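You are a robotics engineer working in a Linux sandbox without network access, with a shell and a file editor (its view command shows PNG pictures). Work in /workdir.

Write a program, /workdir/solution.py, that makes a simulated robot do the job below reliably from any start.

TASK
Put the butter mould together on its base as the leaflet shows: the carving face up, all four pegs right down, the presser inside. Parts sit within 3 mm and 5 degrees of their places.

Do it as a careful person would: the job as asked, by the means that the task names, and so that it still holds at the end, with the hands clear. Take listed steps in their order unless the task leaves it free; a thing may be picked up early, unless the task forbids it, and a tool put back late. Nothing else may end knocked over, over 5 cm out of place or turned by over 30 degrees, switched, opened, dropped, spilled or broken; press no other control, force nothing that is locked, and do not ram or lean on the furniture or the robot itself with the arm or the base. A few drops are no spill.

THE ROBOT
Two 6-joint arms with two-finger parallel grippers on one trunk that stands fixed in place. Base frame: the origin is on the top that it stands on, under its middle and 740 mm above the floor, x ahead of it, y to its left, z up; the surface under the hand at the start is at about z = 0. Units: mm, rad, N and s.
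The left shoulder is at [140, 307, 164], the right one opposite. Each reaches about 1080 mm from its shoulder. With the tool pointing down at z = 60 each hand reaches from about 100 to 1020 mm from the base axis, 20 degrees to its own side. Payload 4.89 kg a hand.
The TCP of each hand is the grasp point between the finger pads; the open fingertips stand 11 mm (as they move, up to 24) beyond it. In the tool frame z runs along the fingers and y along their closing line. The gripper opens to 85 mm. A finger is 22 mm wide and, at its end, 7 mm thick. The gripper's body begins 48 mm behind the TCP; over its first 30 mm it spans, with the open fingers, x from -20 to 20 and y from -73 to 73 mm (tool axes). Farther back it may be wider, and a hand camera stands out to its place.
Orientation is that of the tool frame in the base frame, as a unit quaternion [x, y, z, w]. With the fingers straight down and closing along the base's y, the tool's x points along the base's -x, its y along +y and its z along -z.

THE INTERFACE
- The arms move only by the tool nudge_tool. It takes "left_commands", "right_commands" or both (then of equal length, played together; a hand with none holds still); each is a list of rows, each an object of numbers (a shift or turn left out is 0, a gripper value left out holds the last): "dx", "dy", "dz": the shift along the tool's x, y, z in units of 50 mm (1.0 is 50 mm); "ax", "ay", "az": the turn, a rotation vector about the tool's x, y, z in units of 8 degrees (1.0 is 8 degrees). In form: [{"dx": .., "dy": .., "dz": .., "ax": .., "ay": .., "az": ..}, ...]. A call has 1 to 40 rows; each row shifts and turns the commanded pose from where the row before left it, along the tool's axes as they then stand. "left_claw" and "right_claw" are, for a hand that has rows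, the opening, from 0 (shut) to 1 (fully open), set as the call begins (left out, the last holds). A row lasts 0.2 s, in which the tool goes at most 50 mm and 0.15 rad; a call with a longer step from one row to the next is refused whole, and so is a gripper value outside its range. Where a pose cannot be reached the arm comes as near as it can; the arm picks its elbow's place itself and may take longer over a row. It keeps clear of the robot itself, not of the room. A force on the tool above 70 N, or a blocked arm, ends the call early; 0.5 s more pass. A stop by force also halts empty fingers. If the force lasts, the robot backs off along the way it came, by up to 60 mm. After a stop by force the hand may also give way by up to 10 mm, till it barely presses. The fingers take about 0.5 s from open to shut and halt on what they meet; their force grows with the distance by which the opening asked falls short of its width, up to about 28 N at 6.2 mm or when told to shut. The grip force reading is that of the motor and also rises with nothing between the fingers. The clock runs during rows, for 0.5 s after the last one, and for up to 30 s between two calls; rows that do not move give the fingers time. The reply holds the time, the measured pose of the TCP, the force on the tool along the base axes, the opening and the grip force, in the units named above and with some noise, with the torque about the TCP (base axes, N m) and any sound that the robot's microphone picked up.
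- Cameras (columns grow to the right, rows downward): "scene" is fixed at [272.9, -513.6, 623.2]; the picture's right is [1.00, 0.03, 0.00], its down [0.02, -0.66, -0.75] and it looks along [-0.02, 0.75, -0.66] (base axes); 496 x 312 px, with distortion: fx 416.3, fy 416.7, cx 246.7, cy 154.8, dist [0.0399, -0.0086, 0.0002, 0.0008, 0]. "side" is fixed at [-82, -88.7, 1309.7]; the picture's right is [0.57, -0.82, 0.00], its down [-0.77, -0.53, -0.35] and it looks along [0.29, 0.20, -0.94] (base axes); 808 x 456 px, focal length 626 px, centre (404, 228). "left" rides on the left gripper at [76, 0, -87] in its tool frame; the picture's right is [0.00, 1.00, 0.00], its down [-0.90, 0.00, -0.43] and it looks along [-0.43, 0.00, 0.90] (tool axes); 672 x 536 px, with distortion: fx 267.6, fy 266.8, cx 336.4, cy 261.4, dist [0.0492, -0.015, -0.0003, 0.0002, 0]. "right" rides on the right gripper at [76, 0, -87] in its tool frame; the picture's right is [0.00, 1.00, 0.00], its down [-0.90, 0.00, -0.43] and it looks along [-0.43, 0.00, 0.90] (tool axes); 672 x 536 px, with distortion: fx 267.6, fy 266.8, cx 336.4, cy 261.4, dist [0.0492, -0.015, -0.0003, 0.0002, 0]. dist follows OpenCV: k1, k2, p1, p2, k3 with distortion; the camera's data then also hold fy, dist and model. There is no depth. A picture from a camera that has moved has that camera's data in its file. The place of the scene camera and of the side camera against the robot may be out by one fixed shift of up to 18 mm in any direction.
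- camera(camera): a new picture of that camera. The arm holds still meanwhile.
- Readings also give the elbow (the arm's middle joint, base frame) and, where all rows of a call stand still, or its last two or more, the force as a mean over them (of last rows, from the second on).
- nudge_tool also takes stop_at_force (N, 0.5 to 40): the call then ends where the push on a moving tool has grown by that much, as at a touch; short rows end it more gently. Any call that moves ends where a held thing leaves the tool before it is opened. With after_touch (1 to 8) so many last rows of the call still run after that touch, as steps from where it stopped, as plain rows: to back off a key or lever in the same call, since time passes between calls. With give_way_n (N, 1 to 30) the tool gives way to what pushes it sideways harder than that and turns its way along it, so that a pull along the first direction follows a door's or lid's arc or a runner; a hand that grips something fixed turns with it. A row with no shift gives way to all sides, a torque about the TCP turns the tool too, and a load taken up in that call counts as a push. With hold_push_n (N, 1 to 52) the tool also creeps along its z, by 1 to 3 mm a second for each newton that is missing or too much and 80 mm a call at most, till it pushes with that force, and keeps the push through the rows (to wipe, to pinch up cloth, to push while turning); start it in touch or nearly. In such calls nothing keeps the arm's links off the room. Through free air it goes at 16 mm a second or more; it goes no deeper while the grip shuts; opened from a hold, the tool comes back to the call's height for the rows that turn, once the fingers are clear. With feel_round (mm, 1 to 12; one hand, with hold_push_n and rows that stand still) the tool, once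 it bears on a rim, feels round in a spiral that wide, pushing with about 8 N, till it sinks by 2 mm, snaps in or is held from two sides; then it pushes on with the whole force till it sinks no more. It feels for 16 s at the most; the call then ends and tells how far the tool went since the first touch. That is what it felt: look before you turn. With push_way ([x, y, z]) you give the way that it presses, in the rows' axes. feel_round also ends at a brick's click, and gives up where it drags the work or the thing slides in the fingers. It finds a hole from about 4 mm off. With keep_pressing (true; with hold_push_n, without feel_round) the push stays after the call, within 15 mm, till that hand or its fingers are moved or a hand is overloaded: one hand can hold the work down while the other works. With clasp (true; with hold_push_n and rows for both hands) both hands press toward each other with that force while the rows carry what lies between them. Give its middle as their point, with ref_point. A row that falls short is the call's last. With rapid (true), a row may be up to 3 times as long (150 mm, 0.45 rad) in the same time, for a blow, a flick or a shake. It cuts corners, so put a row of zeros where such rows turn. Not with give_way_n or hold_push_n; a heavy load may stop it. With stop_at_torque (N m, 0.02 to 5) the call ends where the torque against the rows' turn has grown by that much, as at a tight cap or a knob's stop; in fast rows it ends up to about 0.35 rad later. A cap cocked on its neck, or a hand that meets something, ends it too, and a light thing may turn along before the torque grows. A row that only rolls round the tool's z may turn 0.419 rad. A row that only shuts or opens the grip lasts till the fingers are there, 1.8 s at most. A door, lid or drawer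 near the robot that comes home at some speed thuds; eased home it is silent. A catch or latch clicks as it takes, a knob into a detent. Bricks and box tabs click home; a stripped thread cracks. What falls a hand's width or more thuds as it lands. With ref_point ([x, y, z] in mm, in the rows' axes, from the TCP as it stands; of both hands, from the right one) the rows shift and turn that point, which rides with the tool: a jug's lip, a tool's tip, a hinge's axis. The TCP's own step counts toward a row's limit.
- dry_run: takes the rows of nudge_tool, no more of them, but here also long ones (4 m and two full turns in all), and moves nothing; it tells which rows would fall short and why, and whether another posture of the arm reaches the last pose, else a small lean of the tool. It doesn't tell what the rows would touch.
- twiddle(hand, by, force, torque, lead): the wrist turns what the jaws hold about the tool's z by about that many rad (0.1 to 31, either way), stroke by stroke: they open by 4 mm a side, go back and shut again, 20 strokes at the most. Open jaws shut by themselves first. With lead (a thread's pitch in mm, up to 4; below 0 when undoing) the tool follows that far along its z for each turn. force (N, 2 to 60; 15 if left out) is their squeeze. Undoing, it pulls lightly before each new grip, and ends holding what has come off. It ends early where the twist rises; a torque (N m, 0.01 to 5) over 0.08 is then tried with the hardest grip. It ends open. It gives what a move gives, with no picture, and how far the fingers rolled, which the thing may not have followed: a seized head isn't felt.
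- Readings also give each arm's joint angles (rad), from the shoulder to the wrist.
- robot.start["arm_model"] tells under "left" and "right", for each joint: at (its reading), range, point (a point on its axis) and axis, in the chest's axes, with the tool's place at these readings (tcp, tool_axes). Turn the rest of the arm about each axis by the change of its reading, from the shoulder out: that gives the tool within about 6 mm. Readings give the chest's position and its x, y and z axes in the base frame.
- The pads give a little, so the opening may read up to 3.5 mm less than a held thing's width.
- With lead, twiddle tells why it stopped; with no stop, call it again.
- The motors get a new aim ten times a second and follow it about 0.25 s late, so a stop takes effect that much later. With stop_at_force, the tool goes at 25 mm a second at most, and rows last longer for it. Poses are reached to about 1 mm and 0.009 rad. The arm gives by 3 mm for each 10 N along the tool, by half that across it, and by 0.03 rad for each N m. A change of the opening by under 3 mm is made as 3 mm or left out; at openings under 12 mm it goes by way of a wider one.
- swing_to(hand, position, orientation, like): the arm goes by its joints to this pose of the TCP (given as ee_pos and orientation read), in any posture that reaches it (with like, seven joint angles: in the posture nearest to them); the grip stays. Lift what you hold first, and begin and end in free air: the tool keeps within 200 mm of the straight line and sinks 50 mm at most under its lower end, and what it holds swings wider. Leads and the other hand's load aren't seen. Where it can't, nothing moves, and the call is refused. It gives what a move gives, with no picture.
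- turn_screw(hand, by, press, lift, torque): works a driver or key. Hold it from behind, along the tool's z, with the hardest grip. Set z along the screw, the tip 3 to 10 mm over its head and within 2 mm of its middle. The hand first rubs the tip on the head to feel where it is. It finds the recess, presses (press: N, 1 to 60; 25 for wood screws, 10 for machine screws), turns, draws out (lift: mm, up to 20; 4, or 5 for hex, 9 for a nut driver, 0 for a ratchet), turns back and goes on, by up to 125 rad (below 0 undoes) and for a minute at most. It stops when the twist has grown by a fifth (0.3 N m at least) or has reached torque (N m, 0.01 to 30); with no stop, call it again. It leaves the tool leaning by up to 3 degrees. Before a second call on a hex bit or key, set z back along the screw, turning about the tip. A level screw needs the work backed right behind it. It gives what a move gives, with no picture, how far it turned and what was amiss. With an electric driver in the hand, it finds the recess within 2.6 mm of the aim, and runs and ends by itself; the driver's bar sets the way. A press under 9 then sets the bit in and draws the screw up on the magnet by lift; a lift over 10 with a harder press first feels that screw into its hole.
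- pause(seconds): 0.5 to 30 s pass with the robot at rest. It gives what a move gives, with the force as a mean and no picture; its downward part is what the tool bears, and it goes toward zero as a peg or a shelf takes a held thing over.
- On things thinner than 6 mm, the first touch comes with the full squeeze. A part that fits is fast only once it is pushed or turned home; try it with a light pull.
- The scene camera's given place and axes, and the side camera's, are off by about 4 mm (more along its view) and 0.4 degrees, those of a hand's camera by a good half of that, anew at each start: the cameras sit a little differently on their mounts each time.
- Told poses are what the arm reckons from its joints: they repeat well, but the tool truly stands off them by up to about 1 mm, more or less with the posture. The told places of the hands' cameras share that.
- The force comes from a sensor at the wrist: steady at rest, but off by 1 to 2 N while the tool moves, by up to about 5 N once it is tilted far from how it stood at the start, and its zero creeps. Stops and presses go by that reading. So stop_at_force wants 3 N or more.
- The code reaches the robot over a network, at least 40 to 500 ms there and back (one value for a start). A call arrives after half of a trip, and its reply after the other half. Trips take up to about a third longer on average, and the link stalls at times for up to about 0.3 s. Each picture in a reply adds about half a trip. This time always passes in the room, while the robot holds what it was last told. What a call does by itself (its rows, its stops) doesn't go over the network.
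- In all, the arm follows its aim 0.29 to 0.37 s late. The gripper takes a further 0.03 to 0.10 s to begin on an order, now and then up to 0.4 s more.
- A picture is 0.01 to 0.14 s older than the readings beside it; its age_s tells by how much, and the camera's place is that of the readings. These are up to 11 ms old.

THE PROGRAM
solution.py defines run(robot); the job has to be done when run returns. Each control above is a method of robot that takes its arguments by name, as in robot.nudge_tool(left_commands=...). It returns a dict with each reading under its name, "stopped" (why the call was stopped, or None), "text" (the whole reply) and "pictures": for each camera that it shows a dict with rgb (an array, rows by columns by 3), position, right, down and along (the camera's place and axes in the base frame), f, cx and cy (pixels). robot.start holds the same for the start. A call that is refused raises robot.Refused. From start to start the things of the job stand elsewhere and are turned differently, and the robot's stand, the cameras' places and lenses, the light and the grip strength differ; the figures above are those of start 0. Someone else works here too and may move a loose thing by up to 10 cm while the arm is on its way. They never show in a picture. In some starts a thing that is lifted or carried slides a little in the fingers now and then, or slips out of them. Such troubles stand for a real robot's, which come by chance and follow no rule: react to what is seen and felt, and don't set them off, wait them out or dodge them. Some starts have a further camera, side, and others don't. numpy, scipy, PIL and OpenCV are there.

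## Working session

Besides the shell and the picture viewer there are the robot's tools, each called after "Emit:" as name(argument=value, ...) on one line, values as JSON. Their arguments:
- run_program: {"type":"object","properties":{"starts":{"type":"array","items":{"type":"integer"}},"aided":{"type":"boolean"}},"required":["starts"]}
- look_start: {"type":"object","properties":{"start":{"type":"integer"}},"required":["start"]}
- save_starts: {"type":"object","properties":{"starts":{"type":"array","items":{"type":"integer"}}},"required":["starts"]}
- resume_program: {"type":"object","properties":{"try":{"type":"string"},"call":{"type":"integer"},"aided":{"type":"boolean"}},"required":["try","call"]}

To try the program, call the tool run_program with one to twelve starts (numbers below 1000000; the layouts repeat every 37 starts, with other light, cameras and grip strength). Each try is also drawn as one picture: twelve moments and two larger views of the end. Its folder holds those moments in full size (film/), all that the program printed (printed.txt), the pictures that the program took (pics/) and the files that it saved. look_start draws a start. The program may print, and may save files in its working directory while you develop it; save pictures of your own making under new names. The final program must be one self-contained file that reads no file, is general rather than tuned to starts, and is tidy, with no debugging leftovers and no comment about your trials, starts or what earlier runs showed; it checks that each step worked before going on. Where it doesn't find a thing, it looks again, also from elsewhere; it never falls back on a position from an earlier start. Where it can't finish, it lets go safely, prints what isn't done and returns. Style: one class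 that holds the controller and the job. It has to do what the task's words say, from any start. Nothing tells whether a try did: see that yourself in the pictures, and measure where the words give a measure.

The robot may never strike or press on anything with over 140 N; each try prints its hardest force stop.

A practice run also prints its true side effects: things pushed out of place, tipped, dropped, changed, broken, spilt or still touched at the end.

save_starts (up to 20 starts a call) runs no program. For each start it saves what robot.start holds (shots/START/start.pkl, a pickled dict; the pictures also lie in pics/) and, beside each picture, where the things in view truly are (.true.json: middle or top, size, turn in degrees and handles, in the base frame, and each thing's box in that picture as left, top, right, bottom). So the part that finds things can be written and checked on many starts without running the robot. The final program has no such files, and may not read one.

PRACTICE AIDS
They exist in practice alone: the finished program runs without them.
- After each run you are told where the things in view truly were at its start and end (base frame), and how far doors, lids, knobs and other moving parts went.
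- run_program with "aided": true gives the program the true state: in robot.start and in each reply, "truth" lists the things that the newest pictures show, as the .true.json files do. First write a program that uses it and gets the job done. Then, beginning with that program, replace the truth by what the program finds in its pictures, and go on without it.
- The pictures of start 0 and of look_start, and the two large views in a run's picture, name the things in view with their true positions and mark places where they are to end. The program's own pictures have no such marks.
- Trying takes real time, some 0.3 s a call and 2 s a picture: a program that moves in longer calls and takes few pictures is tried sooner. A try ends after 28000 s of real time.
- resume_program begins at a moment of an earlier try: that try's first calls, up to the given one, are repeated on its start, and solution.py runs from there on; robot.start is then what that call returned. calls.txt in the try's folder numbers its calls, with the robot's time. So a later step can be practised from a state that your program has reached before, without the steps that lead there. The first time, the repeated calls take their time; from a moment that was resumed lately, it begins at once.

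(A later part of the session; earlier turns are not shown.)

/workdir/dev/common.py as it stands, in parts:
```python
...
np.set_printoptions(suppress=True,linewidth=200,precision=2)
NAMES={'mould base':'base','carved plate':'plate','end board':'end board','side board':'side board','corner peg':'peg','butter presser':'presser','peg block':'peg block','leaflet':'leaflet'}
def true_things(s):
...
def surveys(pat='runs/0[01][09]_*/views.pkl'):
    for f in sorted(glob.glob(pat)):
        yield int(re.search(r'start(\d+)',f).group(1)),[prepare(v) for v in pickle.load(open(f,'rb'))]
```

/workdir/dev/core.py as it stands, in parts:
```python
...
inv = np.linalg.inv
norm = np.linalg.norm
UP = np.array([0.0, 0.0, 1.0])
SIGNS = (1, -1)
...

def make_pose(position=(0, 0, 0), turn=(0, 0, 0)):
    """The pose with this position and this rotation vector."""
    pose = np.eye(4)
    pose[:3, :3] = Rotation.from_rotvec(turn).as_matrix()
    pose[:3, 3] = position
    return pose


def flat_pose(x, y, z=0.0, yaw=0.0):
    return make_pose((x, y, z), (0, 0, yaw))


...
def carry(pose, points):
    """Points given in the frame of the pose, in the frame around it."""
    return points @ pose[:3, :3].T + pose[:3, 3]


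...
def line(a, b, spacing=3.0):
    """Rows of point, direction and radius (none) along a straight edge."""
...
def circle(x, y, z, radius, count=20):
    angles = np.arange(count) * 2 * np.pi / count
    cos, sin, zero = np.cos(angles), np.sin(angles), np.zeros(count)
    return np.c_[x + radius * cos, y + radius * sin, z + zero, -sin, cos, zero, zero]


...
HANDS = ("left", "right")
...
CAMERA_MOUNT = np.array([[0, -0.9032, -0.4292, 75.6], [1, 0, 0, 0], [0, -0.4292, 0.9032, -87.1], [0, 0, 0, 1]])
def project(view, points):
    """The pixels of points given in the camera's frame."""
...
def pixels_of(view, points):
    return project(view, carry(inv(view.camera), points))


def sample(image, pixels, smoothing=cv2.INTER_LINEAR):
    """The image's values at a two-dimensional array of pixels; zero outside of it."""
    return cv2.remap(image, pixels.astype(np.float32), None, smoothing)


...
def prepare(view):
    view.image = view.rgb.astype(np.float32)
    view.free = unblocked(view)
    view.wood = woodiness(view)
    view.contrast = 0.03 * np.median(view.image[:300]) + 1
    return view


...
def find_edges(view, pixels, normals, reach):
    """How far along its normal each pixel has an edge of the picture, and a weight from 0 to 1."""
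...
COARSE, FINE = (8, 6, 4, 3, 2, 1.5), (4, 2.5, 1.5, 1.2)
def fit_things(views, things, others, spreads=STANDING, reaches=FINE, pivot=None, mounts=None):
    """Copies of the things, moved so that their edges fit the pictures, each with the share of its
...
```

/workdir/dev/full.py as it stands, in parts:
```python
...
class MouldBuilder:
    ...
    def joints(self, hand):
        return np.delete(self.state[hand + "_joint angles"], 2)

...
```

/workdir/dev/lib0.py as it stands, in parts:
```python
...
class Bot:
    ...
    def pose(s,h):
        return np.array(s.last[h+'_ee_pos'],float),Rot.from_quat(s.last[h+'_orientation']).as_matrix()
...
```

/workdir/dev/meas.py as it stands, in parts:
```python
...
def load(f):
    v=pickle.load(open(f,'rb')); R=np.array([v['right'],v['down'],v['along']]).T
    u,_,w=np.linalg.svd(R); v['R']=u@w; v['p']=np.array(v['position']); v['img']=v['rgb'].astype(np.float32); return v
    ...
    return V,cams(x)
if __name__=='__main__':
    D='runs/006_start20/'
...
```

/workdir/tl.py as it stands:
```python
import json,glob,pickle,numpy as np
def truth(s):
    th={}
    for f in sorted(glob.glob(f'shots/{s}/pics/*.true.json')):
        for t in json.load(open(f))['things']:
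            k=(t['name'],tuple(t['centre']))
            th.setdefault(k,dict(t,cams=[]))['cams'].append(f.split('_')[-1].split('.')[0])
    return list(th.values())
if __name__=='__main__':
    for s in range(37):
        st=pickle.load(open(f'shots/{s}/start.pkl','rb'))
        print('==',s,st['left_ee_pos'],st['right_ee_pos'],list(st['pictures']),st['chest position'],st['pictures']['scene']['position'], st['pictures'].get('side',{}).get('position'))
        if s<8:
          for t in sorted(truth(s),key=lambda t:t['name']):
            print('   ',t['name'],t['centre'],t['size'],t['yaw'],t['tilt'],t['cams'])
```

View /workdir/a.jpg

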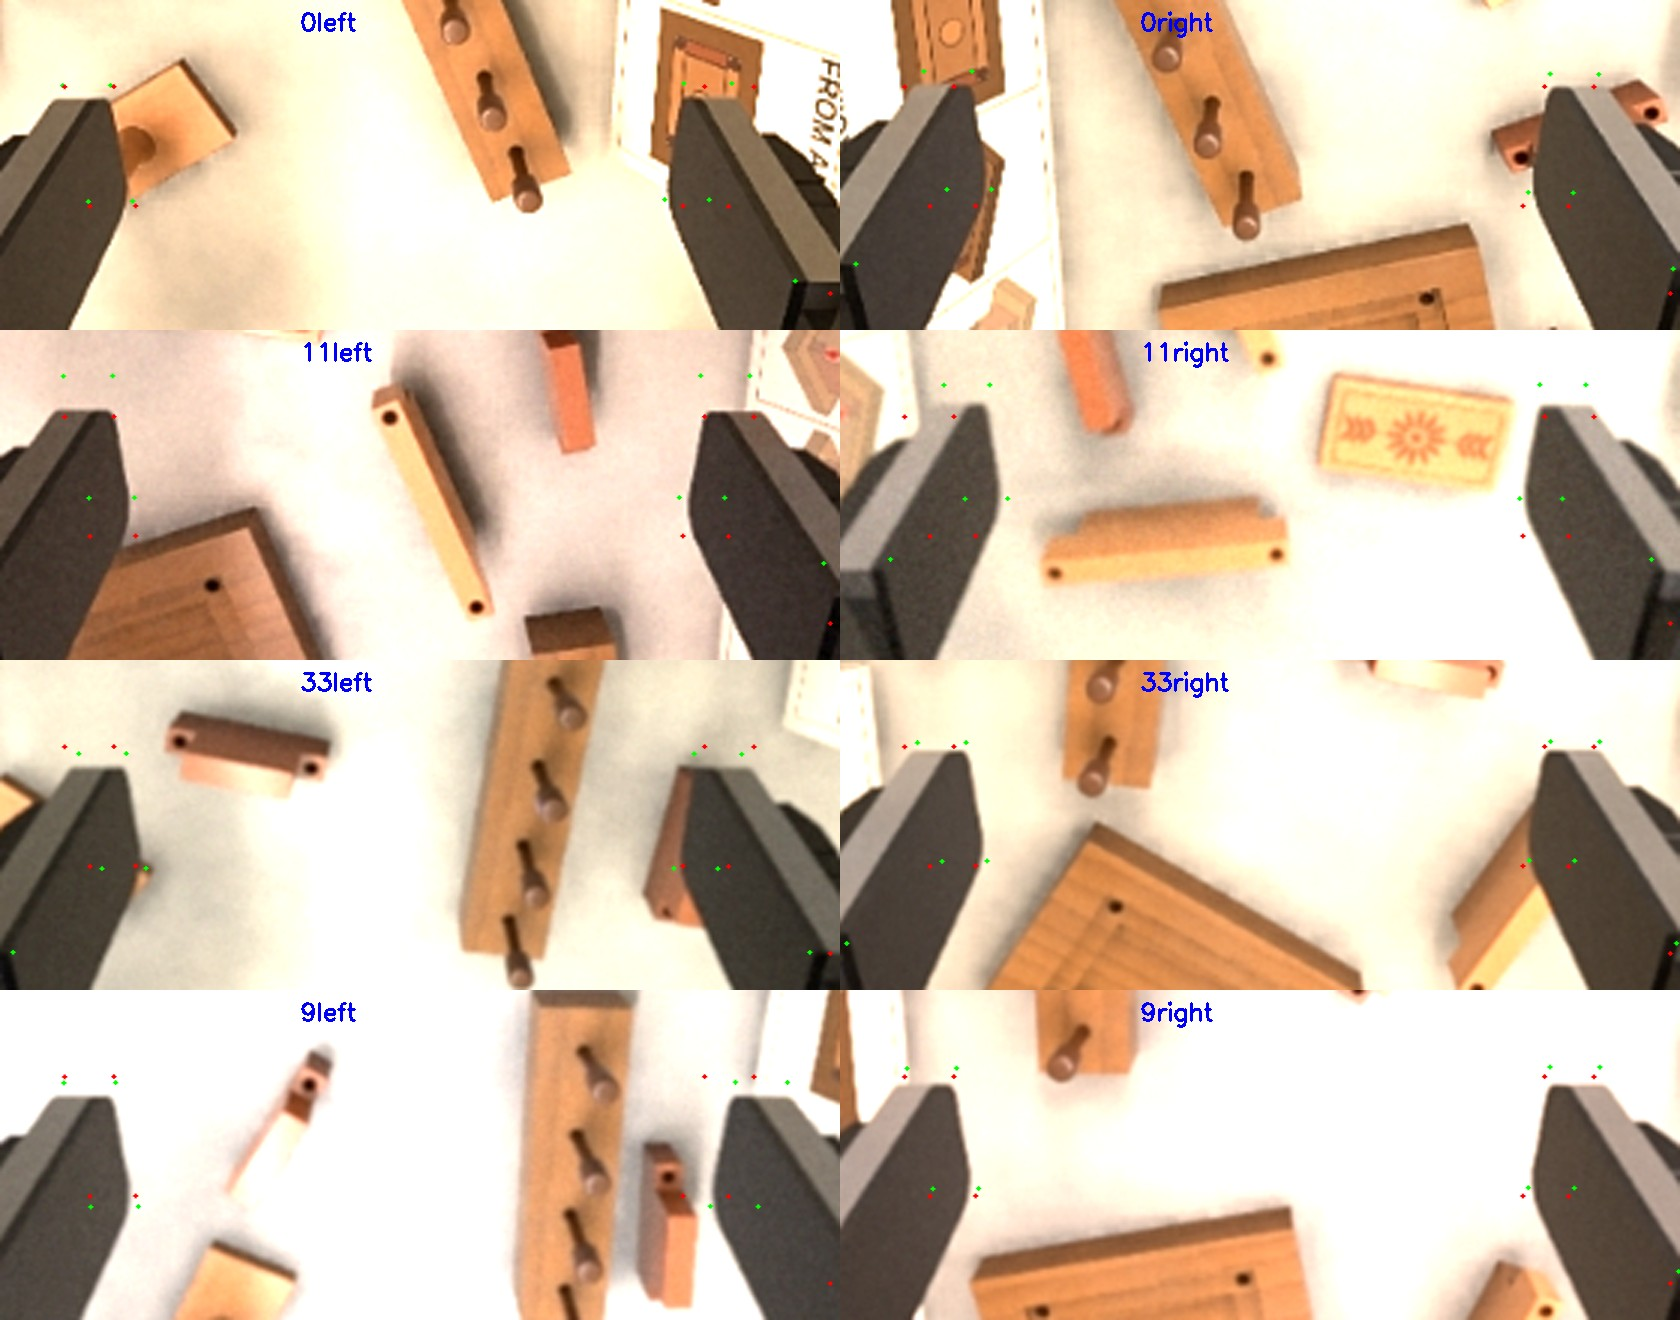

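```bash
cd /workdir; cat > dev/t7.py <<'EOF'
from common import *
import core
from scipy.optimize import least_squares
import os
if not os.path.exists('dev/cal.pkl'):
    D=[]
    for s,V in surveys():
        TT=true_things(s); M={h:CAMERA_MOUNT.copy() for h in HANDS}
        F=fit_things(V,[t for t in TT if t.kind not in('leaflet',)],[t for t in TT if t.kind=='leaflet'],mounts=M,reaches=COARSE)
        for v in (V[7],V[1],V[10],V[4]): D.append((s,v,M[v.hand]))
    pickle.dump(D,open('dev/cal.pkl','wb'))
D=pickle.load(open('dev/cal.pkl','rb'))
def model(g):
    hx,hx2,y,t,zt,zt2=g; E=[]
    for s in SIGNS:
        E+=[line((hx,s*y,4),(hx,s*y,-22),2),line((hx,s*(y+t),4),(hx,s*(y+t),-10),2),line((-hx2,s*y,4),(-hx2,s*y,-10),2),line((6,s*y,zt),(-6,s*y,zt),1),line((8.5,s*(y-.5),zt2),(8.5,s*(y+7.5),zt2),.6)]
    return E
g=np.array([11,11,42.5,7,11,10.5])
for it,reach in enumerate((6,5,4,3,3)):
    obs=[]
    for s,v,M in D:
        E=np.vstack(model(g)); px=project(v,carry(inv(M),E[:,:3])); t=project(v,carry(inv(M),E[:,:3]+.1*E[:,3:6]))-px; t/=norm(t,axis=1)[:,None]; n=t[:,::-1]*[1,-1]
        o,w=find_edges(v,px,n,reach); obs.append((px+o[:,None]*n,n,w))
    def res(x,pri=1):
        E=np.vstack(model(x[:6])); r=[]
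        for i,((s,v,M),(q,n,w)) in enumerate(zip(D,obs)):
            d=x[6+3*(i//4*2+i%2):][:3]
            r.append(((project(v,carry(inv(M),E[:,:3])-d)-q)*n).sum(1)*w)
        return np.r_[np.concatenate(r),x[6:]*pri]
    if it==0: x=np.r_[g,np.zeros(3*len(D)//2)]
    x=least_squares(res,x,loss='soft_l1',f_scale=0.5,max_nfev=8).x; g=x[:6]
    print(g,np.median(np.abs(res(x))))
    D=[(s,v,M@make_pose(x[6+3*(i//4*2+i%2):][:3]*0)) for i,(s,v,M) in enumerate(D)]
print(x[6:].reshape(-1,6)); print(x[6:].reshape(-1,6).mean(0),x[6:].reshape(-1,6).std(0))
EOF
python dev/t7.py
```

```text
[12.58 11.63 42.98  5.06 11.5  10.77] 0.24547933854550597
[11.03 13.92 44.2   5.15 14.3  11.02] 0.10745122540870297
[ 9.91 15.5  44.97  5.24 16.06 11.06] 0.10525186243291118
[ 9.44 16.15 45.29  5.28 16.77 11.11] 0.10713761039741582
[ 9.4  16.2  45.31  5.29 16.81 11.12] 0.1069265241697051
[[ 0.38  0.01 -0.4   0.06  0.17 -0.2 ]
 [-0.1  -2.07  0.85  0.29 -0.93  0.33]
 [-0.4   0.11  1.06 -0.05 -0.58 -0.08]
 [ 0.09 -0.02  0.27  0.22  0.07  0.1 ]
 [ 0.26 -0.36 -0.59  0.27  0.01  0.52]
 [-0.06  0.24 -0.69  0.37  0.51 -1.28]
 [ 0.19 -0.48  0.2   0.09  0.25 -1.32]
 [ 0.41  0.06 -1.44  0.06  1.07 -2.  ]
 [-0.19  0.36  0.07  0.31 -0.55  0.18]
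 [ 0.12  0.21 -0.06  0.36 -0.11 -0.2 ]
 [ 0.11 -0.43  1.11  0.36  0.06  0.01]
 [-0.12  0.12  0.36  0.41  0.61 -1.56]
 [-0.01 -0.08  0.44  0.54 -0.28  0.51]
 [-0.15 -0.74  1.   -0.05  0.36 -0.41]
 [ 0.45  0.14  0.13  0.42 -0.29  0.35]]
[ 0.07 -0.2   0.16  0.24  0.02 -0.34] [0.24 0.58 0.69 0.18 0.5  0.78]
```

```bash
cd /workdir; python - <<'EOF'
s=open('dev/t7.py').read()
s=s.replace("hx,hx2,y,t,zt,zt2=g; E=[]","hx,hx2,y,t,zt,zt2=g; y=42.5; E=[]")
s=s.replace("line((hx,s*(y+t),4),(hx,s*(y+t),-10),2),","").replace("g=np.array([11,11,42.5,7,11,10.5])","g=np.array([11,11,42.5,7,10,9])").replace("(6,5,4,3,3)","(5,4,3,3)").replace("8.5","11").replace("line((6,s*y,zt),(-6,s*y,zt),1)","line((9,s*y,zt),(-9,s*y,zt),1)")
s+='''
ims=[]
for i in (0,4,5,28,29,57):
    s,v,M=D[i]; d=x[6+3*(i//4*2+i%2):][:3]; E=np.vstack(model(g)); x0,y0=195,280
    im=cv2.resize(np.clip(v.image[y0:y0+100,x0:x0+80,::-1]*2.2,0,255).astype(np.uint8),None,fx=6,fy=6,interpolation=cv2.INTER_CUBIC)
    for a in project(v,carry(inv(M),E[:,:3])-d): cv2.circle(im,tuple(np.round(((a-[x0,y0]+.5)*6-.5)*16).astype(int)),26,(0,255,0),-1,cv2.LINE_AA,4)
    ims.append(im)
cv2.imwrite('a.jpg',np.vstack([np.hstack(ims[:3]),np.hstack(ims[3:])]))
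'''
open('dev/t7.py','w').write(s)
EOF
python dev/t7.py | sed -n '1,4p;$p'
```

```text
[13.46 10.61 42.5   7.   10.44  7.3 ] 0.13996333913503556
[13.4  10.6  42.5   7.   10.44  7.27] 0.09948167226671695
[ 13.48  10.52 191.65 342.32  10.4    7.36] 0.09838490973455832
[  13.48   10.52 1351.53 -656.27   10.4     7.35] 0.09790236780534547
[ 0.04 -0.17  0.17  0.23  0.03 -0.24] [0.26 0.74 0.65 0.17 0.49 0.72]
```

View /workdir/a.jpg

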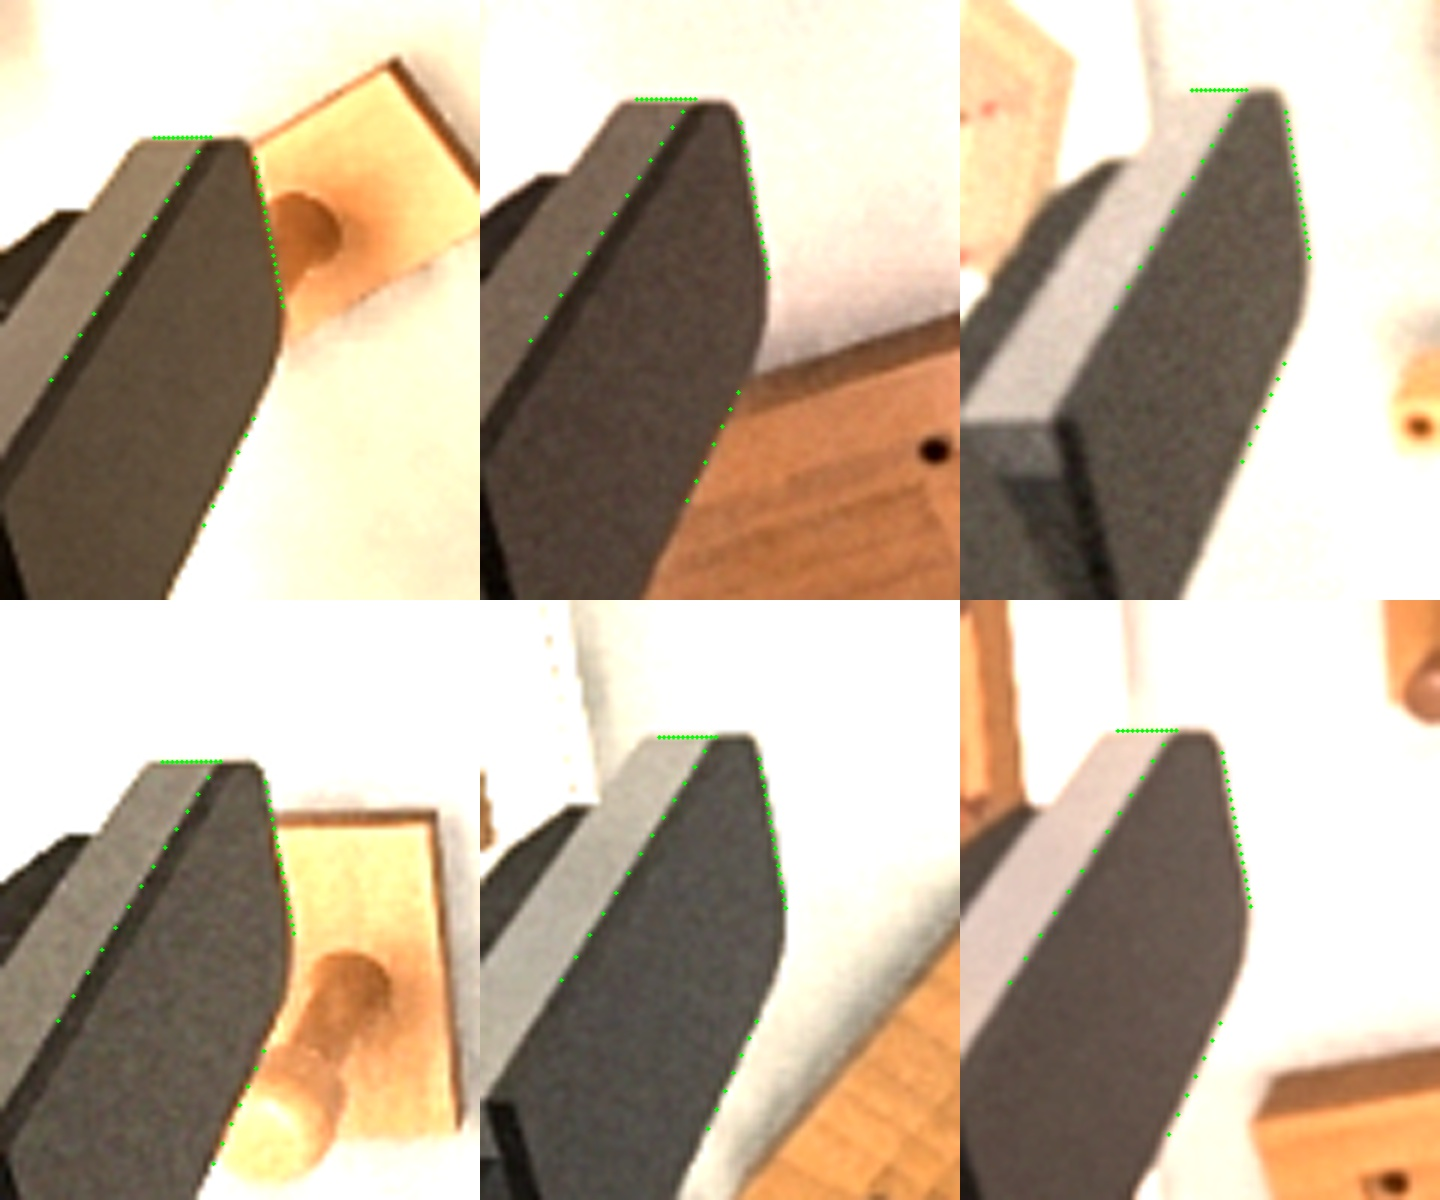

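```bash
cd /workdir; cat > dev/t8.py <<'EOF'
from common import *
def old(f):
    p=pickle.load(open(f,'rb')); h=p['hand']
    told=make_pose(p['position'],Rotation.from_matrix(np.c_[p['right'],p['down'],p['along']]).as_rotvec())
    return prepare(Record(hand=h,tool=told@inv(CAMERA_MOUNT),camera=told,rgb=p['rgb'],focal=np.array([p['f'],p['fy']]),centre=np.array([p['cx'],p['cy']])-.5,dist=p['dist'],opening=85,joints={k:np.delete(p[k+'_joint angles'],2) for k in HANDS}))
if __name__=='__main__':
  TT=true_things(20); out=[]
  for name,kind in(('plate','plate'),('presser','presser'),('block','peg block')):
    V=[old(f) for f in sorted(glob.glob(f'runs/006*/{name}?.pkl'))]; M={h:CAMERA_MOUNT.copy() for h in HANDS}
    F=fit_things(V,[t for t in TT if t.kind==kind],[],mounts=M,reaches=COARSE)[0]; print(F.agreement,F.count)
    if kind=='plate':
        S=7; x,y=np.meshgrid(np.arange(-58,58,1/S),np.arange(-32,32,1/S)); acc=0;n=0
        for v in V:
            px=pixels_of(v,carry(F.pose,np.stack([x,y,14+0*x],-1))); w=sample(v.free,px)[...,None]; acc=acc+w*sample(v.image,px,cv2.INTER_CUBIC); n=n+w
        im=np.clip(acc/np.maximum(n,1e-3)*1.3,0,255).astype(np.uint8)[...,::-1].copy()
        for t in range(-50,51,10): cv2.line(im,((t+58)*S,0),((t+58)*S,15),(0,255,0)); 
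        for t in range(-30,31,10): cv2.line(im,(0,(t+32)*S),(15,(t+32)*S),(0,255,0)); 
        cv2.imwrite('b.png',im)
    else:
      for v in V:
        for o in ([0] if kind=='presser' else [25]):
            T=F.pose@flat_pose(o,0); e=carry(inv(T),v.camera[:3,3]); el=np.degrees(np.arctan2(e[2]-70,norm(e[:2]))); 
            if el>62: continue
            u=np.cross(UP,e); u/=norm(u); S=7; w=22 if kind=='presser' else 13
            a,z=np.meshgrid(np.arange(-w,w,1/S),np.arange(115,0,-1/S))
            im=np.clip(sample(v.image,pixels_of(v,carry(T,a[...,None]*u+z[...,None]*UP)),cv2.INTER_CUBIC)*1.4,0,255).astype(np.uint8)[...,::-1].copy()
            for zz in range(0,115,10): cv2.line(im,(0,(115-zz)*S),(20,(115-zz)*S),(0,255,0)); cv2.putText(im,str(zz),(0,(115-zz)*S-3),0,.4,(0,255,0))
            cv2.putText(im,'%.0f'%el,(50,20),0,.7,(0,0,255)); out.append(im)
  a=np.hstack(out); b=cv2.imread('b.png'); b=np.pad(b,((0,0),(0,max(0,a.shape[1]-b.shape[1])),(0,0))); a=np.pad(a,((0,0),(0,b.shape[1]-a.shape[1]),(0,0)))
  cv2.imwrite('a.jpg',np.vstack([b,a]))
EOF
python dev/t8.py
```

```text
0.9735449735449735 557
0.8207547169811321 838
0.8819148936170212 930
```

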